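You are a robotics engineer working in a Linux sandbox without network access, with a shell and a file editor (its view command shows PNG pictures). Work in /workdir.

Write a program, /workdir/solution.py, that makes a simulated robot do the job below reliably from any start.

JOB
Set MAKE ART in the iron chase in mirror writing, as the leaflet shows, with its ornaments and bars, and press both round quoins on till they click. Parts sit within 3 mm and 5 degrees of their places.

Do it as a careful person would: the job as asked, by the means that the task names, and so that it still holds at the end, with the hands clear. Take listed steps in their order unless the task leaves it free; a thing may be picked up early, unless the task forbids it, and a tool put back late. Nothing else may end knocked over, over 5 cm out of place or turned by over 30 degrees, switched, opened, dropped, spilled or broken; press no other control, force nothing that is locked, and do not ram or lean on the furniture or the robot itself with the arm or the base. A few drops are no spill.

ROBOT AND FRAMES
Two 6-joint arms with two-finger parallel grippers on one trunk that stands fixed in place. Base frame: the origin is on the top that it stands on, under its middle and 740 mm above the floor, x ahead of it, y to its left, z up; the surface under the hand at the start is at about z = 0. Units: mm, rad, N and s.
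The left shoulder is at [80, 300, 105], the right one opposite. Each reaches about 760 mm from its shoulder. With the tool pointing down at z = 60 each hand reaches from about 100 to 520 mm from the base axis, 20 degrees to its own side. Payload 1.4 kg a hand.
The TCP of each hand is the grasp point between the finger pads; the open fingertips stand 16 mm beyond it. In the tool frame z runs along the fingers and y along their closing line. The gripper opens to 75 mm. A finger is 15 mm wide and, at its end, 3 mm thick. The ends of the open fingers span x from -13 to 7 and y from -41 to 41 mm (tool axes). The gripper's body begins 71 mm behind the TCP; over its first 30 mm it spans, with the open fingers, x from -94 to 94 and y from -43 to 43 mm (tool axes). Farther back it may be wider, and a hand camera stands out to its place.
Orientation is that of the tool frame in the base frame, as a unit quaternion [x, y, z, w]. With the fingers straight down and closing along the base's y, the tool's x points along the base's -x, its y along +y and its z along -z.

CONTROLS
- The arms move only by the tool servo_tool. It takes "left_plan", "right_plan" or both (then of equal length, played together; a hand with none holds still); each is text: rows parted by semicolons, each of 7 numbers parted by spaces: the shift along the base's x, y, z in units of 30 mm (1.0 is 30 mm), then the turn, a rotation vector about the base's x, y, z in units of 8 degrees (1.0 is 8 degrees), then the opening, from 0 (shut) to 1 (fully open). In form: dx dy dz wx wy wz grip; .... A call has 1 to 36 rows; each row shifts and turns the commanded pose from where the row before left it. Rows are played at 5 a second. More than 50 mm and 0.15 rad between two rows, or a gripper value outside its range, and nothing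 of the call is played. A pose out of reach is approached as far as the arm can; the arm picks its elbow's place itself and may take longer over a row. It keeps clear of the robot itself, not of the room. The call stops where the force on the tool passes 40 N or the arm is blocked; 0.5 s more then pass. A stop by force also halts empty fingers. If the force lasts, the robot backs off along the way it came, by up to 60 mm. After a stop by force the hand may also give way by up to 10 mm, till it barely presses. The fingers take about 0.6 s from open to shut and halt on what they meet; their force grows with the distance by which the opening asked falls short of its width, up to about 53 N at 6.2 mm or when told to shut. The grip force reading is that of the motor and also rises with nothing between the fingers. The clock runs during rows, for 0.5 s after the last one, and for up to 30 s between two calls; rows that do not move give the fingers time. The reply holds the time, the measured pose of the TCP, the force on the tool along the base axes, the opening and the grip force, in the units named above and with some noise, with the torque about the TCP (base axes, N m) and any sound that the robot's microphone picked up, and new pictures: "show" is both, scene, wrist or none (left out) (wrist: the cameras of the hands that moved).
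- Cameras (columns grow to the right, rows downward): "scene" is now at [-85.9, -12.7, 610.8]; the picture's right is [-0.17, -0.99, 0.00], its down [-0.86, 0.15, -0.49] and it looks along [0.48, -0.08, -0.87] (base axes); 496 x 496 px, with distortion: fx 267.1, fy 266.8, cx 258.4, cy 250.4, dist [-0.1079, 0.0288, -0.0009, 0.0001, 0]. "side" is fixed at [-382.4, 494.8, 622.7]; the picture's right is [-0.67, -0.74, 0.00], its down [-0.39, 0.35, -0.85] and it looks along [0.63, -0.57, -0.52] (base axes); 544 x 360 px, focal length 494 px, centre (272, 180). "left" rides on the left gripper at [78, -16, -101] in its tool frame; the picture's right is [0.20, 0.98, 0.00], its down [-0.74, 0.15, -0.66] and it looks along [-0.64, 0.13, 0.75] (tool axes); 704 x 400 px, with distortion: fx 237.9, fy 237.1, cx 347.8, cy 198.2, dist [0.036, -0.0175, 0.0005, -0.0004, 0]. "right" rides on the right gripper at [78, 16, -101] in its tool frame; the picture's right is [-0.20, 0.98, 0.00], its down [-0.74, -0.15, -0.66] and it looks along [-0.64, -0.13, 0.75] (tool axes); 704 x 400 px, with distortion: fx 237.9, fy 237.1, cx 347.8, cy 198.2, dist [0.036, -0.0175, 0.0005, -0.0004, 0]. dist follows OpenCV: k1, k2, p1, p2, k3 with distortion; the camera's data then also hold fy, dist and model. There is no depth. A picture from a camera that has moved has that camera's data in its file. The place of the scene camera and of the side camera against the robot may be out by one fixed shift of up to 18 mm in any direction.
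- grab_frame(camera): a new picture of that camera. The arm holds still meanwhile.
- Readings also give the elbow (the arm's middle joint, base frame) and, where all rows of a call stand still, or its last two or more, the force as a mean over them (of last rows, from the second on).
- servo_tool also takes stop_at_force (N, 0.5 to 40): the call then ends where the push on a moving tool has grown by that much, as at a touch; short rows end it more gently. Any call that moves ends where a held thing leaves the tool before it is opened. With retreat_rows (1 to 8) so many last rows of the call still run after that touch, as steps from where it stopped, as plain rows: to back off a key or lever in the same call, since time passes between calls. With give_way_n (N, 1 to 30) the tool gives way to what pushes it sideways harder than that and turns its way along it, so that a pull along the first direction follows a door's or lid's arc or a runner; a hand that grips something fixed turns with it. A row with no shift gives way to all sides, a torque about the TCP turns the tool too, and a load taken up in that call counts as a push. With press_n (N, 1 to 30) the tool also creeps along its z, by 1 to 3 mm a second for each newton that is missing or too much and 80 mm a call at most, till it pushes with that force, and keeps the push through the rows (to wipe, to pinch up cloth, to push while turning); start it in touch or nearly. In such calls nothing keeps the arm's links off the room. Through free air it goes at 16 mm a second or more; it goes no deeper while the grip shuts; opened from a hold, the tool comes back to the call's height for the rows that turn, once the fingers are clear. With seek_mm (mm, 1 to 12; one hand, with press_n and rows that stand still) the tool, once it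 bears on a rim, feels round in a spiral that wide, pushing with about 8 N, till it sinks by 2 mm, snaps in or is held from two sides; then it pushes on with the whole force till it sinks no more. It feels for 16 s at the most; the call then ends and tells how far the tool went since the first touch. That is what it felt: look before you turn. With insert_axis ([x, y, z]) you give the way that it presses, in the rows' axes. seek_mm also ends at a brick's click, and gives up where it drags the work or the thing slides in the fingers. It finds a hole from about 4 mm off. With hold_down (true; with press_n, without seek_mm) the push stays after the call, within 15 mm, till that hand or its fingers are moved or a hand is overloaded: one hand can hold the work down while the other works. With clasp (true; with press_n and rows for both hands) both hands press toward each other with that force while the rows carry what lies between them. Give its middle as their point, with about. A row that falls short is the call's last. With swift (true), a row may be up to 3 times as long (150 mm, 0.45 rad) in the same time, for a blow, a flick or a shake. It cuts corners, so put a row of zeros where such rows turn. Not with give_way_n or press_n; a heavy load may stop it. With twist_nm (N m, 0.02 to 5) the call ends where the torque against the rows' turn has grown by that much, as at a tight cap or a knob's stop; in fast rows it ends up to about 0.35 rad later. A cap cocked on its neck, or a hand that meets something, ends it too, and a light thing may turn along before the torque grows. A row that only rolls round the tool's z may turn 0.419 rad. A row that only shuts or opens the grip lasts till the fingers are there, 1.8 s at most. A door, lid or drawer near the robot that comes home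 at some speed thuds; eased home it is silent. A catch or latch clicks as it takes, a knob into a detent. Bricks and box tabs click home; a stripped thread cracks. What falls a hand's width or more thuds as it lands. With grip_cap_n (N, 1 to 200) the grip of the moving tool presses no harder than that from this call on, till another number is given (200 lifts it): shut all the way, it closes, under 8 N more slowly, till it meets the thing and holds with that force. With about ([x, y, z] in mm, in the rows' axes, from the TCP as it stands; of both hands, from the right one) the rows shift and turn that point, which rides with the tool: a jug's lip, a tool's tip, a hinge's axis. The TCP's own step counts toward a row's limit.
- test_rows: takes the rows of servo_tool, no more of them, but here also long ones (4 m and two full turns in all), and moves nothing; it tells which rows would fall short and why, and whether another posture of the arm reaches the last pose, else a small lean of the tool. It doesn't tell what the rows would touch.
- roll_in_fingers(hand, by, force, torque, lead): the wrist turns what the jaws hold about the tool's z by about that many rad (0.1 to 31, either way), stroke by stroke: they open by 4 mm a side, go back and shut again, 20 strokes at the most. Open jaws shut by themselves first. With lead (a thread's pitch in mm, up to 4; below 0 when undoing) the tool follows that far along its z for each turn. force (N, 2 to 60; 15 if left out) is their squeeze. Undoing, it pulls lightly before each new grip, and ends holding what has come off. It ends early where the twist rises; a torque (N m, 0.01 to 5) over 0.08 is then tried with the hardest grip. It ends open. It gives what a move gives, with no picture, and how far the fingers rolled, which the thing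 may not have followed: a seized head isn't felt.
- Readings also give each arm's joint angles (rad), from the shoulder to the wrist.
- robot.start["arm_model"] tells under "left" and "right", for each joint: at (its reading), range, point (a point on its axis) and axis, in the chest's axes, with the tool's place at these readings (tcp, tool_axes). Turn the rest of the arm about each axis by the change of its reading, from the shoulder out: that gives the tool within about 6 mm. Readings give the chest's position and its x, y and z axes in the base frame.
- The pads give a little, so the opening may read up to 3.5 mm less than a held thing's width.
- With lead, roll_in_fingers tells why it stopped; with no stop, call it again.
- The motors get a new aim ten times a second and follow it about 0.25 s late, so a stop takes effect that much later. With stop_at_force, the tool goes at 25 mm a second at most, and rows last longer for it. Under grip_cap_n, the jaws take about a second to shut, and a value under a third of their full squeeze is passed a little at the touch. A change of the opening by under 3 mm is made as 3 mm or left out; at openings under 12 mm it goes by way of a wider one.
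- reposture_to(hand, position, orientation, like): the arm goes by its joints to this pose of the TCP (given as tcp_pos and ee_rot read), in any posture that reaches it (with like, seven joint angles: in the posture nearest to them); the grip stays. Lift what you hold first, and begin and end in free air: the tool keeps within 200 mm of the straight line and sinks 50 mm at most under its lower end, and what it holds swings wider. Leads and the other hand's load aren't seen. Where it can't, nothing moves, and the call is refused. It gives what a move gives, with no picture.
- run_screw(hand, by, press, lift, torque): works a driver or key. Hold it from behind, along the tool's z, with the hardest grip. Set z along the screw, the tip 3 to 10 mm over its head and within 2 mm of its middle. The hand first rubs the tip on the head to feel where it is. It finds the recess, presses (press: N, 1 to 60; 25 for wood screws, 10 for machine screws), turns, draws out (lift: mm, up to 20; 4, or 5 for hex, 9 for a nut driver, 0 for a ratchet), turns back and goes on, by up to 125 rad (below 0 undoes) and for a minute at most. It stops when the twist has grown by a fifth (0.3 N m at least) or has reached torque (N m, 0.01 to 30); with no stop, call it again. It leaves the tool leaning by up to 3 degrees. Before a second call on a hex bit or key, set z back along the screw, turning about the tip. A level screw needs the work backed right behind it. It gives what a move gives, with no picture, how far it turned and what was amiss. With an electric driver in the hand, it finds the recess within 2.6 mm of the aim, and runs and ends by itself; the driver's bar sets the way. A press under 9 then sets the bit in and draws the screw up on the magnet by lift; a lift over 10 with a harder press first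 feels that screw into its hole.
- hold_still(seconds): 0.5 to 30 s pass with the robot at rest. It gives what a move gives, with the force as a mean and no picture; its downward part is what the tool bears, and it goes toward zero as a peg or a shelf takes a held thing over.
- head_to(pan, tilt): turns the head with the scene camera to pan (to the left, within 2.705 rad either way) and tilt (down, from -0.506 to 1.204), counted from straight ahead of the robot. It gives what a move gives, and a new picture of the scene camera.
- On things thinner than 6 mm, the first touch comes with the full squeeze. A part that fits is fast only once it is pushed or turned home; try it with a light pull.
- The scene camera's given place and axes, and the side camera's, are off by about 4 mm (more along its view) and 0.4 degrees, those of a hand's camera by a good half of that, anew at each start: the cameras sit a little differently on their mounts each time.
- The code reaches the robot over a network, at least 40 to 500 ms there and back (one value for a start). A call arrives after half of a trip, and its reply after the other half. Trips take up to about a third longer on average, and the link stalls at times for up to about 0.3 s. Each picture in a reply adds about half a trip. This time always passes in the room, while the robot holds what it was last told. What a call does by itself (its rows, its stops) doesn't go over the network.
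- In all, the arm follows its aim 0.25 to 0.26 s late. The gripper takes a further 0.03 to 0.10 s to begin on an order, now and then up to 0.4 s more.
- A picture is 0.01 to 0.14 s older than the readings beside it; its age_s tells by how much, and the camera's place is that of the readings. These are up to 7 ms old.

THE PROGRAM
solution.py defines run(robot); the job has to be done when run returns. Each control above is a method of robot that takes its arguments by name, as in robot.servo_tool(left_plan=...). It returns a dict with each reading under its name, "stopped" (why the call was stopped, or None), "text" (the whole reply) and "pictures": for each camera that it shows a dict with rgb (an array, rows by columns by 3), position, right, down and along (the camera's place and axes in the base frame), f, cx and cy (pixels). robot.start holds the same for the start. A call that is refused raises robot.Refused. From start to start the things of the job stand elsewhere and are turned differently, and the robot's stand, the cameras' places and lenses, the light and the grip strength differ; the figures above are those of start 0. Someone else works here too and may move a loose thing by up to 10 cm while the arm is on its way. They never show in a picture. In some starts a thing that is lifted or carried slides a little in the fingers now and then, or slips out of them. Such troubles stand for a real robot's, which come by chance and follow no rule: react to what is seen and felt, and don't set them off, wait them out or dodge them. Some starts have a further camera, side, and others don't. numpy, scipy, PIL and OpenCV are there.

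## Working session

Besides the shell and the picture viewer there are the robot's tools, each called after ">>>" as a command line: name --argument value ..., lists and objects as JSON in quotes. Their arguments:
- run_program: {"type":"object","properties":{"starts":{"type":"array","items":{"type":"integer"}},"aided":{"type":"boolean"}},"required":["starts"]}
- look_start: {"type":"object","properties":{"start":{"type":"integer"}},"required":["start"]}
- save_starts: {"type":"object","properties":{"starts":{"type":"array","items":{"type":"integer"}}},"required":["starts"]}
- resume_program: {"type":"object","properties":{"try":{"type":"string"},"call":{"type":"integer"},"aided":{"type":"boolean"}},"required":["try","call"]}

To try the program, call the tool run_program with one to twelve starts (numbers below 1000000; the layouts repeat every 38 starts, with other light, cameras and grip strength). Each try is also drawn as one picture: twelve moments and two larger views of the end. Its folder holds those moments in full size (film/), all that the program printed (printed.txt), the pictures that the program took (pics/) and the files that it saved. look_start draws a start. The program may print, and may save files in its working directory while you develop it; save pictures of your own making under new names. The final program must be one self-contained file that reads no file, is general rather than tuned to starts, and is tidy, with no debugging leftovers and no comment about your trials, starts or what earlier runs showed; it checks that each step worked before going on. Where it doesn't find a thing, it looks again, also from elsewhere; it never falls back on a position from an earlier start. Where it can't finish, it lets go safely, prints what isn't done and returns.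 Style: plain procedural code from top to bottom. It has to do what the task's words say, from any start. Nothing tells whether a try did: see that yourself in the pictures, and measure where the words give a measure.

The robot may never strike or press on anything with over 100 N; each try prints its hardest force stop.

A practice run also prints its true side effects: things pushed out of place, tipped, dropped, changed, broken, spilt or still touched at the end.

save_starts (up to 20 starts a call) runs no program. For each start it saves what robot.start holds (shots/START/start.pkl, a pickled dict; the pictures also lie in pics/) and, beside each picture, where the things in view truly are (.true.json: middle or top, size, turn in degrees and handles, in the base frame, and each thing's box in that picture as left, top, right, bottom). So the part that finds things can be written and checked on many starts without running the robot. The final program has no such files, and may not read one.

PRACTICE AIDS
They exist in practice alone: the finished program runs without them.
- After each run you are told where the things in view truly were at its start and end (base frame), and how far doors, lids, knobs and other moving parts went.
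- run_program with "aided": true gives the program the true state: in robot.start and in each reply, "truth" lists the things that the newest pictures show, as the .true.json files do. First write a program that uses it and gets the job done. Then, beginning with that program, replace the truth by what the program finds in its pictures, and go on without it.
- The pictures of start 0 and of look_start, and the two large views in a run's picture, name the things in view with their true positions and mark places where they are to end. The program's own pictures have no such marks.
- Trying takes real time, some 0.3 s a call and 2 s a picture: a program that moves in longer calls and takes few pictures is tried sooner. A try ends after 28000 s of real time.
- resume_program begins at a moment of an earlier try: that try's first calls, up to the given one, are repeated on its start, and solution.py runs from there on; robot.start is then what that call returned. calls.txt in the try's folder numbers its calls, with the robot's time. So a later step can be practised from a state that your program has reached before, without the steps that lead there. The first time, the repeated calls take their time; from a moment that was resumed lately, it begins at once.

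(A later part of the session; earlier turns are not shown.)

>>> run_program --starts '[2042,3002,3003,3004,3005,3006,3007,3008,3009,3010,3011,3012]' --aided true

```text
start 2042: the program ran to its end; ended at 1350 s after 812 calls; force stops 0; side effects: none; picture: runs/051_start2042/film.png
truly, at the start (base frame, mm): iron chase middle [346.0, 14.0, 8.0], turned -175.0 degrees; letter m block middle [489.0, 280.0, 12.0], turned 74.0 degrees; letter a block middle [147.0, 292.0, 12.0], turned 124.0 degrees; letter k block middle [335.0, -123.0, 12.0], turned -143.0 degrees; letter e block middle [396.0, 205.0, 12.0], turned -20.0 degrees; diamond ornament block middle [79.0, 29.0, 12.0], turned -7.0 degrees; letter a block middle [293.0, 259.0, 12.0], turned -15.0 degrees; letter r block middle [184.0, 96.0, 12.0], turned -7.0 degrees; letter t block middle [342.0, 405.0, 12.0], turned -1.0 degrees; tree ornament block middle [294.0, 184.0, 12.0], turned 0.0 degrees; long spacing bar middle [167.0, -161.0, 7.0], turned -96.0 degrees; long spacing bar middle [408.0, -402.0, 7.0], turned 3.0 degrees; side bar middle [509.0, -247.0, 7.0], turned 147.0 degrees; round quoin middle [419.0, -207.0, 10.0], turned -177.0 degrees; round quoin middle [490.0, -33.0, 10.0], turned 126.0 degrees; ink tin middle [699.0, 320.0, 28.0], turned 0.0 degrees
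truly, at the end (base frame, mm): iron chase middle [346.0, 14.0, 8.0], turned -175.0 degrees; letter m block middle [282.0, -41.0, 17.0], turned -175.0 degrees; letter a block middle [293.0, 16.0, 17.0], turned -175.0 degrees; letter k block middle [352.0, -35.0, 17.0], turned -175.0 degrees; letter e block middle [382.0, -32.0, 17.0], turned -175.0 degrees; diamond ornament block middle [267.0, 14.0, 17.0], turned -175.0 degrees; letter a block middle [319.0, -38.0, 17.0], turned -175.0 degrees; letter r block middle [326.0, 19.0, 17.0], turned -175.0 degrees; letter t block middle [357.0, 22.0, 17.0], turned -175.0 degrees; tree ornament block middle [382.0, 24.0, 17.0], turned -175.0 degrees; long spacing bar middle [327.0, -9.0, 12.0], turned -175.0 degrees; long spacing bar middle [323.0, 47.0, 12.0], turned 5.0 degrees; side bar middle [402.0, 4.0, 12.0], turned -85.0 degrees; round quoin middle [422.0, 6.0, 15.0], turned -103.0 degrees; round quoin middle [321.0, 68.0, 15.0], turned -121.0 degrees
Trying again: lost sight of the K
The form is set and both quoins have clicked.

start 3002: the program ran to its end; ended at 1603 s after 1008 calls; force stops 0; side effects: none; picture: runs/051_start3002/film.png
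truly, at the start (base frame, mm): iron chase middle [298.0, -64.0, 8.0], turned -91.0 degrees; letter m block middle [335.0, 153.0, 12.0], turned -42.0 degrees; letter a block middle [251.0, 150.0, 12.0], turned -35.0 degrees; letter k block middle [465.0, 21.0, 12.0], turned -44.0 degrees; letter e block middle [109.0, 126.0, 12.0], turned -25.0 degrees; diamond ornament block middle [522.0, 230.0, 12.0], turned -71.0 degrees; letter a block middle [167.0, 201.0, 12.0], turned -27.0 degrees; letter r block middle [154.0, -262.0, 12.0], turned -179.0 degrees; letter t block middle [242.0, 275.0, 12.0], turned 150.0 degrees; tree ornament block middle [106.0, -111.0, 12.0], turned 153.0 degrees; long spacing bar middle [216.0, -293.0, 7.0], turned -89.0 degrees; long spacing bar middle [238.0, -444.0, 7.0], turned -18.0 degrees; side bar middle [306.0, -255.0, 7.0], turned -41.0 degrees; round quoin middle [349.0, -362.0, 10.0], turned 40.0 degrees; round quoin middle [431.0, -172.0, 10.0], turned 85.0 degrees; ink tin middle [634.0, 370.0, 28.0], turned 0.0 degrees
truly, at the end (base frame, mm): iron chase middle [298.0, -64.0, 8.0], turned -91.0 degrees; letter m block middle [345.0, -134.0, 17.0], turned -91.0 degrees; letter a block middle [346.0, -97.0, 17.0], turned -91.0 degrees; letter k block middle [347.0, -64.0, 17.0], turned -91.0 degrees; letter e block middle [347.0, -33.0, 17.0], turned -91.0 degrees; diamond ornament block middle [289.0, -143.0, 17.0], turned -91.0 degrees; letter a block middle [289.0, -116.0, 17.0], turned -91.0 degrees; letter r block middle [290.0, -83.0, 17.0], turned -91.0 degrees; letter t block middle [291.0, -52.0, 17.0], turned -91.0 degrees; tree ornament block middle [291.0, -27.0, 17.0], turned -91.0 degrees; long spacing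 bar middle [262.0, -84.0, 12.0], turned -91.0 degrees; long spacing bar middle [318.0, -85.0, 12.0], turned 89.0 degrees; side bar middle [313.0, -10.0, 12.0], turned -2.0 degrees; round quoin middle [241.0, -84.0, 15.0], turned -116.0 degrees; round quoin middle [313.0, 11.0, 15.0], turned -102.0 degrees; ink tin middle [634.0, 370.0, 28.0], turned 0.0 degrees
Trying again: the R slipped out of the fingers
Trying again: the quoin slipped out of the fingers
Trying again: the fingers met something beside the quoin
Trying again: the fingers met something beside the quoin
Trying again: the quoin was turned over and has to be read anew
The form is set and both quoins have clicked.

start 3003: the program ran to its end; ended at 1233 s after 776 calls; force stops 0; side effects: none; picture: runs/051_start3003/film.png
truly, at the start (base frame, mm): iron chase middle [323.0, 288.0, 8.0], turned 89.0 degrees; letter m block middle [355.0, 531.0, 12.0], turned -114.0 degrees; letter a block middle [421.0, 672.0, 12.0], turned -171.0 degrees; letter k block middle [163.0, 510.0, 12.0], turned -175.0 degrees; letter e block middle [276.0, 587.0, 12.0], turned 7.0 degrees; letter a block middle [394.0, 436.0, 12.0], turned -175.0 degrees; letter r block middle [190.0, 334.0, 12.0], turned 120.0 degrees; letter t block middle [304.0, 470.0, 12.0], turned 104.0 degrees; tree ornament block middle [439.0, 527.0, 12.0], turned 153.0 degrees; long spacing bar middle [399.0, -37.0, 7.0], turned 136.0 degrees; long spacing bar middle [196.0, 108.0, 7.0], turned -79.0 degrees; side bar middle [387.0, 93.0, 7.0], turned -102.0 degrees; round quoin middle [174.0, 257.0, 10.0], turned 129.0 degrees; round quoin middle [85.0, -45.0, 10.0], turned 158.0 degrees
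truly, at the end (base frame, mm): iron chase middle [323.0, 288.0, 8.0], turned 89.0 degrees; letter m block middle [275.0, 358.0, 17.0], turned 89.0 degrees; letter a block middle [331.0, 340.0, 17.0], turned 89.0 degrees; letter k block middle [274.0, 287.0, 17.0], turned 89.0 degrees; letter e block middle [273.0, 256.0, 17.0], turned 89.0 degrees; diamond ornament block middle [331.0, 367.0, 17.0], turned 89.0 degrees; letter a block middle [275.0, 321.0, 17.0], turned 89.0 degrees; letter r block middle [330.0, 307.0, 17.0], turned 89.0 degrees; letter t block middle [330.0, 276.0, 17.0], turned 89.0 degrees; tree ornament block middle [329.0, 251.0, 17.0], turned 89.0 degrees; long spacing bar middle [358.0, 308.0, 12.0], turned -91.0 degrees; long spacing bar middle [302.0, 309.0, 12.0], turned -91.0 degrees; side bar middle [307.0, 234.0, 12.0], turned -1.0 degrees; round quoin middle [380.0, 307.0, 15.0], turned 95.0 degrees; round quoin middle [308.0, 213.0, 15.0], turned 64.0 degrees; leaflet middle [586.0, 294.0, 133.0], turned -90.0 degrees
The form is set and both quoins have clicked.

start 3004: the program ran to its end; ended at 1378 s after 813 calls; force stops 0; side effects: none; picture: runs/051_start3004/film.png
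truly, at the start (base frame, mm): iron chase middle [349.0, -40.0, 8.0], turned -90.0 degrees; letter m block middle [392.0, 131.0, 12.0], turned 113.0 degrees; letter a block middle [171.0, 225.0, 12.0], turned -74.0 degrees; letter k block middle [465.0, 167.0, 12.0], turned 22.0 degrees; letter e block middle [301.0, 362.0, 12.0], turned 144.0 degrees; diamond ornament block middle [503.0, 69.0, 12.0], turned -51.0 degrees; letter a block middle [394.0, 298.0, 12.0], turned 57.0 degrees; letter r block middle [194.0, 291.0, 12.0], turned -172.0 degrees; letter t block middle [250.0, 159.0, 12.0], turned -135.0 degrees; tree ornament block middle [202.0, 73.0, 12.0], turned 163.0 degrees; long spacing bar middle [357.0, -242.0, 7.0], turned 37.0 degrees; long spacing bar middle [148.0, -4.0, 7.0], turned -27.0 degrees; side bar middle [435.0, -359.0, 7.0], turned 86.0 degrees; round quoin middle [489.0, -108.0, 10.0], turned 102.0 degrees; round quoin middle [327.0, -420.0, 10.0], turned -53.0 degrees; ink tin middle [699.0, 320.0, 28.0], turned 0.0 degrees
truly, at the end (base frame, mm): iron chase middle [349.0, -40.0, 8.0], turned -90.0 degrees; letter m block middle [398.0, -109.0, 17.0], turned -90.0 degrees; letter a block middle [342.0, -92.0, 17.0], turned -90.0 degrees; letter k block middle [398.0, -38.0, 17.0], turned -90.0 degrees; letter e block middle [398.0, -7.0, 17.0], turned -90.0 degrees; diamond ornament block middle [342.0, -119.0, 17.0], turned -90.0 degrees; letter a block middle [398.0, -72.0, 17.0], turned -90.0 degrees; letter r block middle [342.0, -59.0, 17.0], turned -90.0 degrees; letter t block middle [342.0, -28.0, 17.0], turned -90.0 degrees; tree ornament block middle [342.0, -3.0, 17.0], turned -90.0 degrees; long spacing bar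 middle [370.0, -61.0, 12.0], turned 90.0 degrees; long spacing bar middle [314.0, -61.0, 12.0], turned -90.0 degrees; side bar middle [363.0, 14.0, 12.0], turned 0.0 degrees; round quoin middle [292.0, -60.0, 15.0], turned -38.0 degrees; round quoin middle [363.0, 35.0, 15.0], turned 86.0 degrees
The form is set and both quoins have clicked.

start 3005: the program ran to its end; ended at 1736 s after 919 calls; force stops 0; side effects: none; picture: runs/051_start3005/film.png
truly, at the start (base frame, mm): iron chase middle [313.0, 120.0, 8.0], turned -6.0 degrees; letter m block middle [133.0, 421.0, 12.0], turned 54.0 degrees; letter a block middle [322.0, 306.0, 12.0], turned 92.0 degrees; letter k block middle [389.0, 465.0, 12.0], turned 143.0 degrees; letter e block middle [487.0, 182.0, 12.0], turned -19.0 degrees; diamond ornament block middle [150.0, 329.0, 12.0], turned 103.0 degrees; letter a block middle [530.0, 404.0, 12.0], turned 66.0 degrees; letter r block middle [93.0, 112.0, 12.0], turned -9.0 degrees; letter t block middle [314.0, 485.0, 12.0], turned -51.0 degrees; tree ornament block middle [477.0, 20.0, 12.0], turned 25.0 degrees; long spacing bar middle [138.0, -153.0, 7.0], turned -107.0 degrees; long spacing bar middle [416.0, -290.0, 7.0], turned 154.0 degrees; side bar middle [291.0, -71.0, 7.0], turned -163.0 degrees; round quoin middle [450.0, -125.0, 10.0], turned 109.0 degrees; round quoin middle [471.0, -56.0, 10.0], turned 78.0 degrees; leaflet middle [647.0, 65.0, 133.0], turned -91.0 degrees
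truly, at the end (base frame, mm): iron chase middle [313.0, 120.0, 8.0], turned -6.0 degrees; letter m block middle [386.0, 161.0, 17.0], turned -6.0 degrees; letter a block middle [349.0, 165.0, 17.0], turned -6.0 degrees; letter k block middle [316.0, 169.0, 17.0], turned -6.0 degrees; letter e block middle [286.0, 172.0, 17.0], turned -6.0 degrees; diamond ornament block middle [390.0, 104.0, 17.0], turned -6.0 degrees; letter a block middle [364.0, 107.0, 17.0], turned -6.0 degrees; letter r block middle [330.0, 111.0, 17.0], turned -6.0 degrees; letter t block middle [299.0, 114.0, 17.0], turned -6.0 degrees; tree ornament block middle [275.0, 117.0, 17.0], turned -6.0 degrees; long spacing bar middle [335.0, 138.0, 12.0], turned -6.0 degrees; long spacing bar middle [330.0, 82.0, 12.0], turned 174.0 degrees; side bar middle [260.0, 140.0, 12.0], turned -96.0 degrees; round quoin middle [239.0, 141.0, 15.0], turned 167.0 degrees; round quoin middle [327.0, 61.0, 15.0], turned 90.0 degrees
The form is set and both quoins have clicked.

start 3006: the program ran to its end; ended at 1665 s after 818 calls; force stops 0; side effects: none; picture: runs/051_start3006/film.png
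truly, at the start (base frame, mm): iron chase middle [364.0, 12.0, 8.0], turned 146.0 degrees; letter m block middle [558.0, 315.0, 12.0], turned 114.0 degrees; letter a block middle [421.0, 445.0, 12.0], turned -90.0 degrees; letter k block middle [388.0, 205.0, 12.0], turned -35.0 degrees; letter e block middle [293.0, 225.0, 12.0], turned -112.0 degrees; diamond ornament block middle [384.0, 300.0, 12.0], turned -10.0 degrees; letter a block middle [596.0, 248.0, 12.0], turned -116.0 degrees; letter r block middle [259.0, 384.0, 12.0], turned -63.0 degrees; letter t block middle [640.0, 437.0, 12.0], turned 144.0 degrees; tree ornament block middle [531.0, 445.0, 12.0], turned -114.0 degrees; long spacing bar middle [99.0, -52.0, 7.0], turned -120.0 degrees; long spacing bar middle [175.0, -78.0, 7.0], turned 34.0 degrees; side bar middle [234.0, 152.0, 7.0], turned -57.0 degrees; round quoin middle [191.0, 80.0, 10.0], turned -66.0 degrees; round quoin middle [197.0, -221.0, 10.0], turned 65.0 degrees; leaflet middle [484.0, -220.0, 133.0], turned -134.0 degrees
truly, at the end (base frame, mm): iron chase middle [364.0, 12.0, 8.0], turned 146.0 degrees; letter m block middle [280.0, 10.0, 17.0], turned 146.0 degrees; letter a block middle [310.0, -11.0, 17.0], turned 146.0 degrees; letter k block middle [338.0, -29.0, 17.0], turned 146.0 degrees; letter e block middle [364.0, -47.0, 17.0], turned 146.0 degrees; diamond ornament block middle [303.0, 62.0, 17.0], turned -34.0 degrees; letter a block middle [325.0, 47.0, 17.0], turned 146.0 degrees; letter r block middle [352.0, 29.0, 17.0], turned 146.0 degrees; letter t block middle [378.0, 12.0, 17.0], turned 146.0 degrees; tree ornament block middle [399.0, -2.0, 17.0], turned 146.0 degrees; long spacing bar middle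 [335.0, 6.0, 12.0], turned -34.0 degrees; long spacing bar middle [367.0, 54.0, 12.0], turned 146.0 degrees; side bar middle [402.0, -30.0, 12.0], turned -125.0 degrees; round quoin middle [379.0, 70.0, 15.0], turned -31.0 degrees; round quoin middle [419.0, -42.0, 15.0], turned -136.0 degrees; leaflet middle [484.0, -220.0, 133.0], turned -134.0 degrees
The form is set and both quoins have clicked.

start 3007: the program ran to its end; ended at 1644 s after 958 calls; force stops 0; side effects: none; picture: runs/051_start3007/film.png
truly, at the start (base frame, mm): iron chase middle [303.0, 223.0, 8.0], turned -94.0 degrees; letter m block middle [402.0, 375.0, 12.0], turned 114.0 degrees; letter a block middle [362.0, 488.0, 12.0], turned 54.0 degrees; letter k block middle [239.0, 408.0, 12.0], turned 127.0 degrees; letter e block middle [444.0, 235.0, 12.0], turned -110.0 degrees; diamond ornament block middle [181.0, 474.0, 12.0], turned -32.0 degrees; letter a block middle [454.0, 535.0, 12.0], turned -34.0 degrees; letter r block middle [331.0, 639.0, 12.0], turned -144.0 degrees; letter t block middle [165.0, 378.0, 12.0], turned -41.0 degrees; tree ornament block middle [172.0, 249.0, 12.0], turned -63.0 degrees; long spacing bar middle [318.0, -24.0, 7.0], turned 160.0 degrees; long spacing bar middle [105.0, -30.0, 7.0], turned -126.0 degrees; side bar middle [89.0, 120.0, 7.0], turned -36.0 degrees; round quoin middle [279.0, 75.0, 10.0], turned 12.0 degrees; round quoin middle [329.0, -166.0, 10.0], turned 78.0 degrees; ink tin middle [634.0, 670.0, 28.0], turned 0.0 degrees
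truly, at the end (base frame, mm): iron chase middle [303.0, 223.0, 8.0], turned -94.0 degrees; letter m block middle [347.0, 151.0, 17.0], turned -94.0 degrees; letter a block middle [350.0, 188.0, 17.0], turned -94.0 degrees; letter k block middle [352.0, 221.0, 17.0], turned -94.0 degrees; letter e block middle [355.0, 252.0, 17.0], turned -94.0 degrees; diamond ornament block middle [290.0, 145.0, 17.0], turned -94.0 degrees; letter a block middle [292.0, 171.0, 17.0], turned -94.0 degrees; letter r block middle [295.0, 204.0, 17.0], turned -94.0 degrees; letter t block middle [297.0, 235.0, 17.0], turned -94.0 degrees; tree ornament block middle [299.0, 260.0, 17.0], turned -94.0 degrees; long spacing bar middle [323.0, 201.0, 12.0], turned -94.0 degrees; long spacing bar middle [266.0, 206.0, 12.0], turned 85.0 degrees; side bar middle [321.0, 277.0, 12.0], turned -6.0 degrees; round quoin middle [318.0, 172.0, 34.0], turned -24.0 degrees; round quoin middle [323.0, 297.0, 15.0], turned -160.0 degrees; leaflet middle [595.0, 221.0, 133.0], turned -94.0 degrees
Trying again: lost sight of the R
Trying again: the quoin slipped out of the fingers
Trying again: found no way to take the quoin
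Trying again: found no way to take the quoin
Trying again: found no way to take the quoin
Stopped: no quoin is to be seen
Not done: the quoin of place 14

start 3008: the program ran to its end; ended at 2171 s after 1128 calls; force stops 0; side effects: none; picture: runs/051_start3008/film.png
truly, at the start (base frame, mm): iron chase middle [357.0, -173.0, 8.0], turned -92.0 degrees; letter m block middle [350.0, 16.0, 12.0], turned 87.0 degrees; letter a block middle [331.0, 145.0, 12.0], turned 55.0 degrees; letter k block middle [254.0, 83.0, 12.0], turned -145.0 degrees; letter e block middle [453.0, 209.0, 12.0], turned -47.0 degrees; diamond ornament block middle [375.0, 309.0, 12.0], turned 98.0 degrees; letter a block middle [177.0, 135.0, 12.0], turned 162.0 degrees; letter r block middle [530.0, 79.0, 12.0], turned 8.0 degrees; letter t block middle [182.0, 229.0, 12.0], turned 80.0 degrees; tree ornament block middle [468.0, 23.0, 12.0], turned 156.0 degrees; long spacing bar middle [501.0, -159.0, 7.0], turned 86.0 degrees; long spacing bar middle [381.0, -434.0, 7.0], turned 70.0 degrees; side bar middle [178.0, -193.0, 7.0], turned 44.0 degrees; round quoin middle [193.0, -456.0, 10.0], turned -78.0 degrees; round quoin middle [285.0, -437.0, 10.0], turned 109.0 degrees; leaflet middle [642.0, -189.0, 133.0], turned -94.0 degrees
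truly, at the end (base frame, mm): iron chase middle [357.0, -173.0, 8.0], turned -92.0 degrees; letter m block middle [403.0, -244.0, 17.0], turned -92.0 degrees; letter a block middle [348.0, -225.0, 17.0], turned -92.0 degrees; letter k block middle [406.0, -173.0, 17.0], turned -92.0 degrees; letter e block middle [407.0, -142.0, 17.0], turned -92.0 degrees; diamond ornament block middle [346.0, -252.0, 17.0], turned 88.0 degrees; letter a block middle [404.0, -207.0, 17.0], turned -92.0 degrees; letter r block middle [349.0, -192.0, 17.0], turned -92.0 degrees; letter t block middle [350.0, -161.0, 17.0], turned -92.0 degrees; tree ornament block middle [351.0, -136.0, 17.0], turned -92.0 degrees; long spacing bar middle [321.0, -190.0, 12.0], turned 88.0 degrees; long spacing bar middle [377.0, -195.0, 12.0], turned 88.0 degrees; side bar middle [374.0, -118.0, 12.0], turned -4.0 degrees; round quoin middle [374.0, -98.0, 15.0], turned 74.0 degrees; round quoin middle [299.0, -191.0, 15.0], turned 62.0 degrees
Trying again: the quoin does not go onto its pin
Trying again: the quoin was laid aside and has to be read anew
Trying again: the quoin slipped out of the fingers
The form is set and both quoins have clicked.

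start 3009: the program ran to its end; ended at 1418 s after 838 calls; force stops 0; side effects: none; picture: runs/051_start3009/film.png
truly, at the start (base frame, mm): iron chase middle [361.0, -129.0, 8.0], turned -97.0 degrees; letter m block middle [299.0, 51.0, 12.0], turned 162.0 degrees; letter a block middle [331.0, 192.0, 12.0], turned -72.0 degrees; letter k block middle [457.0, 81.0, 12.0], turned -64.0 degrees; letter e block middle [233.0, 231.0, 12.0], turned 68.0 degrees; diamond ornament block middle [545.0, 83.0, 12.0], turned -21.0 degrees; letter a block middle [422.0, 235.0, 12.0], turned -174.0 degrees; letter r block middle [331.0, -310.0, 12.0], turned -93.0 degrees; letter t block middle [593.0, 220.0, 12.0], turned 38.0 degrees; tree ornament block middle [217.0, 66.0, 12.0], turned -102.0 degrees; long spacing bar middle [471.0, -333.0, 7.0], turned -80.0 degrees; long spacing bar middle [380.0, -476.0, 7.0], turned -49.0 degrees; side bar middle [253.0, -333.0, 7.0], turned 108.0 degrees; round quoin middle [201.0, -192.0, 10.0], turned -72.0 degrees; round quoin middle [418.0, -310.0, 10.0], turned -142.0 degrees; leaflet middle [634.0, -194.0, 133.0], turned -88.0 degrees
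truly, at the end (base frame, mm): iron chase middle [361.0, -129.0, 8.0], turned -97.0 degrees; letter m block middle [401.0, -203.0, 17.0], turned -97.0 degrees; letter a block middle [406.0, -166.0, 17.0], turned -97.0 degrees; letter k block middle [410.0, -133.0, 17.0], turned -97.0 degrees; letter e block middle [414.0, -102.0, 17.0], turned -97.0 degrees; diamond ornament block middle [344.0, -206.0, 17.0], turned -97.0 degrees; letter a block middle [348.0, -179.0, 17.0], turned -97.0 degrees; letter r block middle [352.0, -147.0, 17.0], turned -97.0 degrees; letter t block middle [356.0, -116.0, 17.0], turned -97.0 degrees; tree ornament block middle [359.0, -91.0, 17.0], turned -97.0 degrees; long spacing bar middle [379.0, -152.0, 12.0], turned -97.0 degrees; long spacing bar middle [324.0, -145.0, 12.0], turned 83.0 degrees; side bar middle [382.0, -76.0, 12.0], turned 173.0 degrees; round quoin middle [384.0, -55.0, 15.0], turned -114.0 degrees; round quoin middle [302.0, -142.0, 15.0], turned 158.0 degrees
The form is set and both quoins have clicked.

start 3010: the program ran to its end; ended at 1397 s after 806 calls; force stops 0; side effects: none; picture: runs/051_start3010/film.png
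truly, at the start (base frame, mm): iron chase middle [349.0, -140.0, 8.0], turned -90.0 degrees; letter m block middle [227.0, 9.0, 12.0], turned -155.0 degrees; letter a block middle [89.0, 140.0, 12.0], turned -33.0 degrees; letter k block middle [484.0, 233.0, 12.0], turned -88.0 degrees; letter e block middle [411.0, 137.0, 12.0], turned 102.0 degrees; diamond ornament block middle [476.0, 132.0, 12.0], turned -101.0 degrees; letter a block middle [99.0, 52.0, 12.0], turned -55.0 degrees; letter r block middle [316.0, 43.0, 12.0], turned 31.0 degrees; letter t block middle [406.0, 47.0, 12.0], turned -104.0 degrees; tree ornament block middle [271.0, 115.0, 12.0], turned 115.0 degrees; long spacing bar middle [137.0, -152.0, 7.0], turned -21.0 degrees; long spacing bar middle [481.0, -368.0, 7.0], turned 102.0 degrees; side bar middle [409.0, -344.0, 7.0], turned -86.0 degrees; round quoin middle [262.0, -273.0, 10.0], turned 88.0 degrees; round quoin middle [176.0, -316.0, 10.0], turned -177.0 degrees; ink tin middle [684.0, 320.0, 28.0], turned 0.0 degrees
truly, at the end (base frame, mm): iron chase middle [349.0, -140.0, 8.0], turned -90.0 degrees; letter m block middle [398.0, -209.0, 17.0], turned -90.0 degrees; letter a block middle [342.0, -192.0, 17.0], turned -90.0 degrees; letter k block middle [398.0, -138.0, 17.0], turned -90.0 degrees; letter e block middle [398.0, -108.0, 17.0], turned -90.0 degrees; diamond ornament block middle [342.0, -219.0, 17.0], turned 90.0 degrees; letter a block middle [398.0, -172.0, 17.0], turned -90.0 degrees; letter r block middle [342.0, -159.0, 17.0], turned -90.0 degrees; letter t block middle [341.0, -128.0, 17.0], turned -90.0 degrees; tree ornament block middle [341.0, -103.0, 17.0], turned -90.0 degrees; long spacing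 bar middle [370.0, -161.0, 12.0], turned 90.0 degrees; long spacing bar middle [314.0, -160.0, 12.0], turned -90.0 degrees; side bar middle [364.0, -85.0, 12.0], turned -1.0 degrees; round quoin middle [363.0, -65.0, 15.0], turned -138.0 degrees; round quoin middle [292.0, -160.0, 15.0], turned -138.0 degrees
The form is set and both quoins have clicked.

start 3011: the program ran to its end; ended at 1355 s after 802 calls; force stops 0; side effects: none; picture: runs/051_start3011/film.png
truly, at the start (base frame, mm): iron chase middle [349.0, -40.0, 8.0], turned -90.0 degrees; letter m block middle [194.0, 56.0, 12.0], turned -72.0 degrees; letter a block middle [361.0, 284.0, 12.0], turned -24.0 degrees; letter k block middle [475.0, 172.0, 12.0], turned 21.0 degrees; letter e block middle [543.0, 282.0, 12.0], turned 10.0 degrees; diamond ornament block middle [322.0, 377.0, 12.0], turned 79.0 degrees; letter a block middle [310.0, 150.0, 12.0], turned -32.0 degrees; letter r block middle [271.0, 249.0, 12.0], turned -128.0 degrees; letter t block middle [184.0, 379.0, 12.0], turned -76.0 degrees; tree ornament block middle [204.0, -39.0, 12.0], turned 27.0 degrees; long spacing bar middle [374.0, -302.0, 7.0], turned 61.0 degrees; long spacing bar middle [289.0, -300.0, 7.0], turned -88.0 degrees; side bar middle [249.0, -247.0, 7.0], turned -82.0 degrees; round quoin middle [474.0, -49.0, 10.0], turned -132.0 degrees; round quoin middle [462.0, -201.0, 10.0], turned -101.0 degrees; ink tin middle [699.0, 320.0, 28.0], turned 0.0 degrees
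truly, at the end (base frame, mm): iron chase middle [349.0, -40.0, 8.0], turned -90.0 degrees; letter m block middle [398.0, -109.0, 17.0], turned -90.0 degrees; letter a block middle [342.0, -92.0, 17.0], turned -90.0 degrees; letter k block middle [398.0, -38.0, 17.0], turned -90.0 degrees; letter e block middle [398.0, -7.0, 17.0], turned -90.0 degrees; diamond ornament block middle [342.0, -119.0, 17.0], turned -90.0 degrees; letter a block middle [398.0, -72.0, 17.0], turned -90.0 degrees; letter r block middle [342.0, -59.0, 17.0], turned -90.0 degrees; letter t block middle [342.0, -28.0, 17.0], turned -90.0 degrees; tree ornament block middle [341.0, -3.0, 17.0], turned -90.0 degrees; long spacing bar middle [370.0, -61.0, 12.0], turned 90.0 degrees; long spacing bar middle [314.0, -60.0, 12.0], turned -90.0 degrees; side bar middle [363.0, 15.0, 12.0], turned 180.0 degrees; round quoin middle [292.0, -60.0, 15.0], turned -141.0 degrees; round quoin middle [363.0, 35.0, 15.0], turned 48.0 degrees
Trying again: lost sight of the long bar
Trying again: lost sight of the quoin
The form is set and both quoins have clicked.

start 3012: the program ran to its end; ended at 1812 s after 903 calls; force stops 0; side effects: none; picture: runs/051_start3012/film.png
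truly, at the start (base frame, mm): iron chase middle [403.0, -132.0, 8.0], turned -81.0 degrees; letter m block middle [274.0, 257.0, 12.0], turned 58.0 degrees; letter a block middle [423.0, 60.0, 12.0], turned 121.0 degrees; letter k block middle [258.0, 179.0, 12.0], turned 154.0 degrees; letter e block middle [304.0, 69.0, 12.0], turned 23.0 degrees; diamond ornament block middle [147.0, -63.0, 12.0], turned 67.0 degrees; letter a block middle [261.0, -47.0, 12.0], turned -126.0 degrees; letter r block middle [230.0, -260.0, 12.0], turned 83.0 degrees; letter t block middle [345.0, 139.0, 12.0], turned 108.0 degrees; tree ornament block middle [480.0, 164.0, 12.0], turned -43.0 degrees; long spacing bar middle [305.0, -486.0, 7.0], turned -65.0 degrees; long spacing bar middle [427.0, -328.0, 7.0], turned -33.0 degrees; side bar middle [128.0, -159.0, 7.0], turned 88.0 degrees; round quoin middle [205.0, -103.0, 10.0], turned -94.0 degrees; round quoin middle [407.0, -437.0, 10.0], turned -96.0 degrees; leaflet middle [625.0, -177.0, 133.0], turned -91.0 degrees
truly, at the end (base frame, mm): iron chase middle [403.0, -132.0, 8.0], turned -81.0 degrees; letter m block middle [462.0, -192.0, 17.0], turned -81.0 degrees; letter a block middle [404.0, -185.0, 17.0], turned -81.0 degrees; letter k block middle [451.0, -122.0, 17.0], turned -81.0 degrees; letter e block middle [446.0, -92.0, 17.0], turned -81.0 degrees; diamond ornament block middle [409.0, -211.0, 17.0], turned -81.0 degrees; letter a block middle [456.0, -155.0, 17.0], turned -81.0 degrees; letter r block middle [399.0, -152.0, 17.0], turned -81.0 degrees; letter t block middle [394.0, -121.0, 17.0], turned -81.0 degrees; tree ornament block middle [390.0, -97.0, 17.0], turned -81.0 degrees; long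 spacing bar middle [427.0, -149.0, 12.0], turned -81.0 degrees; long spacing bar middle [372.0, -158.0, 12.0], turned 99.0 degrees; side bar middle [409.0, -76.0, 12.0], turned -171.0 degrees; round quoin middle [350.0, -161.0, 15.0], turned -37.0 degrees; round quoin middle [405.0, -55.0, 15.0], turned -76.0 degrees
The form is set and both quoins have clicked.
```

```bash
cd /workdir && for r in runs/051_*; do echo "== $r"; grep "gauge\|quoin 8\|JUDGE\|SETBACK\|BESIDE" $r/trace.txt | cut -c1-130; done
```

```text
== runs/051_start2042
[152 262s] SETBACK lost sight of the K
[734 1211s] gauge -0.97 [-0.31  0.12 -0.93] [-1.01  0.15 -0.97]
[747 1229s] quoin 8 [-0.59 -0.06  0.58]
[779 1286s] gauge -1.02 [ 0.21 -0.9  -0.59] [-0.2  -1.5  -1.02]
[794 1306s] quoin 8 [-0.58 -0.25  0.95]
[812 1350s] JUDGE worst 1.27 []
== runs/051_start3002
[452 708s] SETBACK the R slipped out of the fingers
[761 1171s] SETBACK the quoin slipped out of the fingers
[770 1192s] SETBACK the fingers met something beside the quoin
[780 1214s] SETBACK the fingers met something beside the quoin
[806 1264s] gauge -0.55 [-0.62 -0.34 -0.48] [-0.37  0.07 -0.55]
[818 1281s] quoin 8 [-0.06 -0.43  0.22]
[943 1498s] SETBACK the quoin was turned over and has to be read anew
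[977 1546s] gauge 0.74 [ 0.32 -0.44  0.86] [-0.1  -0.48  0.74]
[990 1562s] quoin 8 [ 0.32 -0.31  1.6 ]
[1008 1603s] JUDGE worst 1.16 []
== runs/051_start3003
[688 1095s] gauge -3.22 [ 0.44  1.58 -2.72] [-2.08 -0.38 -3.22]
[703 1115s] quoin 8 [ 0.87 -0.18  1.99]
[743 1173s] gauge -1.05 [-0.14 -0.26 -0.99] [ 0.13 -0.68 -1.05]
[756 1191s] quoin 8 [-0.1   0.67  1.12]
[776 1233s] JUDGE worst 0.85 []
== runs/051_start3004
[736 1233s] gauge -1.43 [-0.33 -0.29 -1.38] [-1.26  0.22 -1.43]
[749 1251s] quoin 8 [-0.29 -0.26  1.01]
[777 1307s] gauge 0.59 [-0.89  0.78  0.69] [-0.08 -0.4   0.59]
[793 1329s] quoin 8 [ 0.24 -0.22  1.62]
[813 1378s] JUDGE worst 0.94 []
== runs/051_start3005
[795 1518s] gauge 3.42 [-0.27  1.77  3.51] [ 1.51 -0.36  3.42]
[836 1566s] quoin 8 [ 1.14 -2.21  1.36]
[881 1652s] gauge -0.36 [-0.26 -0.78 -0.31] [ 0.06  0.41 -0.36]
[898 1682s] quoin 8 [1.16 0.01 1.55]
[919 1736s] JUDGE worst 1.09 []
== runs/051_start3006
[705 1454s] gauge -1.04 [ 0.18  0.98 -0.9 ] [ 0.74 -0.17 -1.04]
[722 1482s] quoin 8 [-0.51 -0.04  1.88]
[778 1577s] gauge -2.04 [-1.08 -0.04 -1.93] [ 0.29 -1.33 -2.04]
[800 1613s] quoin 8 [-0.04  0.25  1.12]
[818 1664s] JUDGE worst 1.39 []
== runs/051_start3007
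[418 800s] SETBACK lost sight of the R
[763 1321s] SETBACK the quoin slipped out of the fingers
[786 1371s] gauge -1.19 [ 0.42  0.19 -1.12] [-2.06 -0.22 -1.19]
[805 1400s] quoin 8 [-1.35 -0.39  0.97]
[810 1415s] SETBACK found no way to take the quoin
[814 1427s] SETBACK found no way to take the quoin
[817 1434s] SETBACK found no way to take the quoin
[958 1644s] JUDGE worst 80.83 ['long bar [-0.96 -0.52] yaw -1 tilt 90 z [5.0, 19.0]', 'quoin [29.33 75.32] yaw 0 tilt 45 z [17.0, 
== runs/051_start3008
[787 1583s] gauge -0.78 [-1.1   0.88 -0.7 ] [-0.7   0.11 -0.78]
[802 1608s] quoin 8 [-0.17 -0.21  0.75]
[830 1668s] gauge -0.49 [ 0.07 -0.39 -0.4 ] [ 0.07  0.33 -0.49]
[846 1695s] quoin 8 [-0.45 -6.17 10.26]
[858 1715s] quoin 8 [-0.64  0.24 13.49]
[869 1733s] quoin 8 [-0.43 -0.36 13.66]
[881 1752s] quoin 8 [-0.51  1.15 13.85]
[892 1770s] quoin 8 [ 1.4  -0.79 13.56]
[907 1794s] quoin 8 [-1.16  0.24 12.98]
[918 1811s] quoin 8 [-0.72 -0.85 13.42]
[933 1835s] quoin 8 [-0.13 -1.02 13.65]
[951 1863s] quoin 8 [ 0.27  1.61 14.12]
[969 1892s] quoin 8 [ 1.86 -1.63 13.56]
[984 1915s] quoin 8 [-1.13 -0.15 13.87]
[998 1937s] quoin 8 [-0.39  0.19 13.94]
[999 1939s] SETBACK the quoin does not go onto its pin
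[1013 1962s] SETBACK the quoin was laid aside and has to be read anew
[1052 2030s] SETBACK the quoin slipped out of the fingers
[1097 2104s] gauge -0.44 [-0.1   0.25 -0.13] [ 0.07  0.44 -0.44]
[1109 2124s] quoin 8 [ 0.05 -0.3   1.93]
[1128 2171s] JUDGE worst 2.26 ['long bar [-2.25 -0.18] yaw 0 tilt 90 z [5.0, 19.0]']
== runs/051_start3009
[763 1280s] gauge -3.93 [ 0.74 -0.39 -3.79] [-3.35  0.7  -3.93]
[778 1301s] quoin 8 [-0.14  0.09  1.53]
[809 1360s] gauge 0.49 [ 0.31 -0.24  0.63] [-0.08 -0.32  0.49]
[820 1376s] quoin 8 [ 0.15 -0.19  1.23]
[838 1418s] JUDGE worst 0.92 []
== runs/051_start3010
[705 1225s] gauge -1.07 [-0.73  0.57 -0.97] [-0.74  0.12 -1.07]
[717 1243s] quoin 8 [ 0.23 -0.45  0.9 ]
[752 1295s] gauge -1.95 [ 0.43 -0.45 -1.75] [ 0.24  0.59 -1.95]
[776 1327s] quoin 8 [-0.04 -0.73  0.93]
[806 1396s] JUDGE worst 0.94 []
== runs/051_start3011
[539 900s] SETBACK lost sight of the long bar
[655 1101s] SETBACK lost sight of the quoin
[686 1160s] gauge -1.36 [ 0.43  0.37 -1.24] [-1.42  0.21 -1.36]
[705 1185s] quoin 8 [-0.11 -0.21  1.03]
[743 1255s] gauge 0.15 [ 1.04 -0.56  0.26] [-0.02 -0.15  0.15]
[767 1287s] quoin 8 [-1.09  1.97 11.86]
[782 1306s] quoin 8 [ 0.23 -0.1   2.02]
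[802 1355s] JUDGE worst 0.94 []
== runs/051_start3012
[816 1644s] gauge -1.41 [-0.2  -0.81 -1.3 ] [-1.19  0.23 -1.41]
[829 1666s] quoin 8 [-0.01 -0.29  1.2 ]
[871 1736s] gauge -0.09 [ 0.47 -0.71 -0.01] [ 0.01  0.06 -0.09]
[882 1756s] quoin 8 [-0.11 -0.29  1.4 ]
[903 1812s] JUDGE worst 1.01 []
```

View /workdir/runs/051_start3007/film.png

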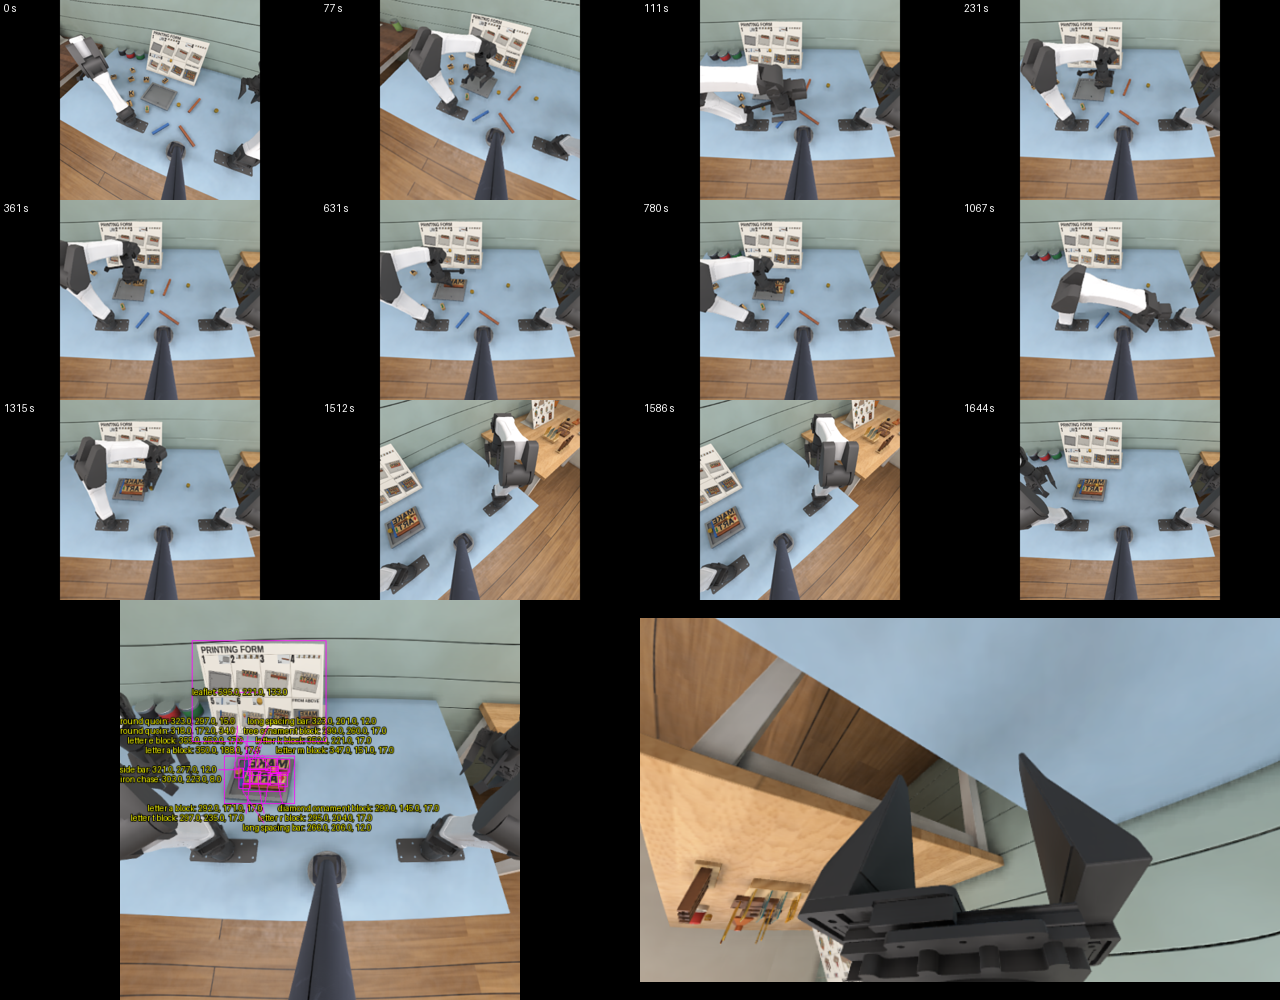

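```bash
cd /workdir && grep -H "JUDGE" runs/*/trace.txt | wc -l; grep -H "JUDGE" runs/*/trace.txt | grep "bar.*tilt [1-9][0-9]" | cut -c1-220; cat > dev/w7.py <<'EOF'
# when does a bar's tilt change
import pickle,sys
for run in sys.argv[1:]:
    T=pickle.load(open(f'/workdir/runs/{run}/truths.pkl','rb')); last=None
    for c,p,t in T:
        B=sorted((x['name'][:4],x['tilt'],[round(v) for v in x['centre']]) for x in t if 'bar' in x['name'] and x['tilt']>3)
        key=[(b[0],round(b[1]/10)) for b in B]
        if B and key!=last: print(run,'call',c,'pic',p,B); last=key
EOF
python3 dev/w7.py 051_start3007 051_start3008; sed -n '/^\[830 /,/^\[847 /p' runs/051_start3008/trace.txt | cut -c1-210
```

```text
74
runs/050_start2042/trace.txt:[1061 1609s] JUDGE worst 1.52 ['long bar [-1.46  0.41] yaw 0 tilt 90 z [5.0, 19.0]']
runs/051_start3007/trace.txt:[958 1644s] JUDGE worst 80.83 ['long bar [-0.96 -0.52] yaw -1 tilt 90 z [5.0, 19.0]', 'quoin [29.33 75.32] yaw 0 tilt 45 z [17.0, 52.0]']
runs/051_start3008/trace.txt:[1128 2171s] JUDGE worst 2.26 ['long bar [-2.25 -0.18] yaw 0 tilt 90 z [5.0, 19.0]']
051_start3007 call 286 pic 62 [('long', 4, [306, 212, 37])]
051_start3007 call 606 pic 111 [('long', 8, [254, 215, 21])]
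051_start3007 call 613 pic 111 [('long', 52, [257, 214, 15])]
051_start3007 call 616 pic 111 [('long', 90, [262, 215, 12])]
051_start3007 call 707 pic 121 [('long', 90, [267, 206, 12]), ('side', 5, [312, 286, 36])]
051_start3007 call 709 pic 122 [('long', 90, [267, 206, 12])]
051_start3008 call 655 pic 114 [('long', 4, [310, -183, 35])]
051_start3008 call 845 pic 152 [('long', 90, [314, -192, 12])]
051_start3008 call 968 pic 193 [('long', 95, [309, -189, 12])]
051_start3008 call 970 pic 194 [('long', 90, [310, -189, 12])]
051_start3008 call 983 pic 198 [('long', 95, [309, -189, 12])]
051_start3008 call 985 pic 199 [('long', 90, [310, -189, 12])]
[830 1668s]   send right [ 289.65 -186.07   33.42] lag [ 0. 28.  8. -9. -1.  1.] F [-1.96, -0.94, 4.69] open 24.5 57.5
[830 1668s]  look #148 right
[830 1668s]  fit chase share 0.93 210 d [ 0.77  0.08  0.41 -4.01 -0.97 -1.27] sd [0.16 0.15 0.17 2.56 2.64 1.73] at [ 368.94 -168.8     0.41] -92.24
[830 1668s]  fit quoin share 1.0 38 d [-0.03 -0.16  0.65  8.62  2.92  0.02] sd [ 0.3   0.63  0.91 13.   10.1  10.  ] at [ 291.02 -186.37   13.32] -114.8
[830 1668s] gauge -0.49 [ 0.07 -0.39 -0.4 ] [ 0.07  0.33 -0.49]
[831 1671s]   send right [ 289.28 -186.35   57.64] lag [  2.   4. -12.   8.  -1.  -0.] F [-3.46, -1.94, -1.93] open 24.5 57.2
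[831 1671s]  travel right 1.44 [8, 8, 28, 28] 0
[832 1673s]   send right [ 311.08 -186.25   57.16] lag [ -8.   2. -11.  14.  10.  10.] F [-3.78, -0.71, -2.0] open 24.5 57.3
[832 1673s] peck [0. 0.] [0. 0.]
[833 1674s]   send right [ 311.19 -186.25   57.16] lag [ -7.   2. -10.  12.   9.   9.] F [-3.39, -0.23, -1.7] open 24.5 56.6
[833 1674s]  look #149 right
[833 1674s]  fit chase share 0.96 269 d [ 0.13 -0.71  0.32 -3.35 -1.89  3.  ] sd [0.16 0.12 0.16 2.49 3.   1.34] at [ 368.16 -168.23    0.32] -92.0
[833 1674s]  fit quoin share 1.0 38 d [ 0.06 -0.24  0.27 -0.94 -0.16 -0.  ] sd [ 0.31  0.65  0.94 13.14 10.04 10.  ] at [ 312.18 -186.32   37.33] -114.74
[833 1674s]  settle 0 1.22 13.28 False
[834 1676s]   send right [ 308.01 -187.61   42.74] lag [ -6. -16.  11. -12.   9.   6.] F [2.99, 2.39, -0.19] open 24.5 57.4
[834 1676s]  settle 1 1.9 -1.13 True
[835 1678s]   send right [ 308.11 -187.91   42.94] lag [-2. -2.  2. -3.  2. -0.] F [-0.99, -0.11, -1.2] open 24.5 57.5
[836 1679s]   send right [ 308.07 -187.94   42.91] lag [-1. -2.  2. -3.  2. -1.] F [-0.21, -0.38, -0.96] open 24.5 56.8
[836 1679s]  look #150 right
[836 1679s]  fit chase share 0.94 251 d [ 0.33 -0.41 -0.22 -3.34 -2.24  1.67] sd [0.15 0.11 0.15 2.3  2.83 1.44] at [ 368.38 -168.38   -0.22] -92.07
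[836 1679s]  fit quoin share 1.0 38 d [ 0.02 -0.17  0.36  1.41  0.33  0.  ] sd [ 0.31  0.62  0.81 12.51 10.   10.  ] at [ 309.28 -187.86   23.47] -114.45
[837 1681s]   send right [ 311.82 -186.41   42.56] lag [ -1.  -3.   3. -14.   2.   1.] F [-0.5, -0.02, -0.39] open 24.5 57.5
[838 1683s]   send right [ 312.04 -186.34   42.73] lag [ -1.  -3.   4. -17.   2.   0.] F [-1.85, -0.29, -0.55] open 24.5 57.1
[839 1684s]   send right [ 314.95 -185.06   41.96] lag [ 1. -3.  2. -4. -1. -2.] F [1.96, 0.89, 0.25] open 24.5 56.9
[840 1686s]   send right [ 314.99 -185.37   41.96] lag [-0. -2.  1. -2.  2.  0.] F [1.51, 1.19, 0.21] open 24.5 57.3
[841 1687s]   send right [ 314.99 -185.37   41.96] lag [-0. -2.  1. -2.  2.  0.] F [1.4, 0.8, 0.29] open 24.5 57.1
[841 1687s]  look #151 right
[841 1687s]  fit chase share 0.94 262 d [ 0.13  0.08  0.1  -3.73 -0.89  2.75] sd [0.15 0.1  0.13 2.08 2.77 1.37] at [ 368.85 -168.17    0.1 ] -92.0
[841 1687s]  fit quoin share 0.84 32 d [ 0.05 -0.15  0.01 -4.69 -1.57 -0.01] sd [ 0.31  0.65  1.01 13.13 10.07 10.  ] at [ 316.57 -185.09   22.55] -114.44
[842 1689s]   send right [ 313.42 -185.84   42.03] lag [-1. -2.  1.  6.  1.  1.] F [0.97, 0.78, -0.51] open 24.5 56.7
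[843 1690s]   send right [ 313.6  -185.86   41.8 ] lag [-1. -0.  1.  0.  1.  1.] F [1.33, 0.52, -0.34] open 24.5 57.2
[844 1691s]   send right [ 313.6  -185.86   41.8 ] lag [-1. -0.  1.  0.  1.  1.] F [0.51, 0.25, -0.64] open 24.5 56.5
[844 1691s]  look #152 right
[844 1691s]  fit chase share 0.95 259 d [ 0.29 -0.23 -0.08 -3.96 -0.74  0.89] sd [0.15 0.1  0.14 2.18 2.77 1.38] at [ 368.53 -168.33   -0.08] -92.09
[844 1691s]  fit quoin share 0.92 35 d [-0.01 -0.05 -0.11 -4.41 -1.51 -0.01] sd [ 0.32  0.66  1.02 13.26 10.1  10.  ] at [ 315.05 -185.57   22.28] -114.56
[845 1694s]   send right [ 305.45 -186.32   34.53] lag [ -1.  34.  22. -46. -14.   0.] F [-2.97, -0.17, 8.84] open 24.5 56.9
[846 1695s]   send right [ 305.45 -186.32   34.53] lag [ -1.  34.  22. -46. -14.   0.] F [-2.09, 0.11, 9.01] open 24.5 57.1
[846 1695s]  look #153 right
[846 1695s]  fit chase share 0.93 238 d [ 0.45  0.23 -0.05 -2.39 -2.21  2.09] sd [0.16 0.1  0.15 2.2  2.79 1.41] at [ 368.97 -168.5    -0.05] -92.02
[846 1695s]  fit quoin share 0.98 39 d [ -0.1    0.31  -0.02 -15.56  -5.58  -0.04] sd [ 0.33  0.62  0.79 13.12 10.48 10.  ] at [ 305.68 -186.39   14.91] -114.5
[846 1695s] quoin 8 [-0.45 -6.17 10.26]
[847 1698s]   send right [ 304.84 -186.49   39.46] lag [ -0. -17.   3.  -4. -10.  -1.] F [1.41, 0.92, -2.11] open 24.5 57.0
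```

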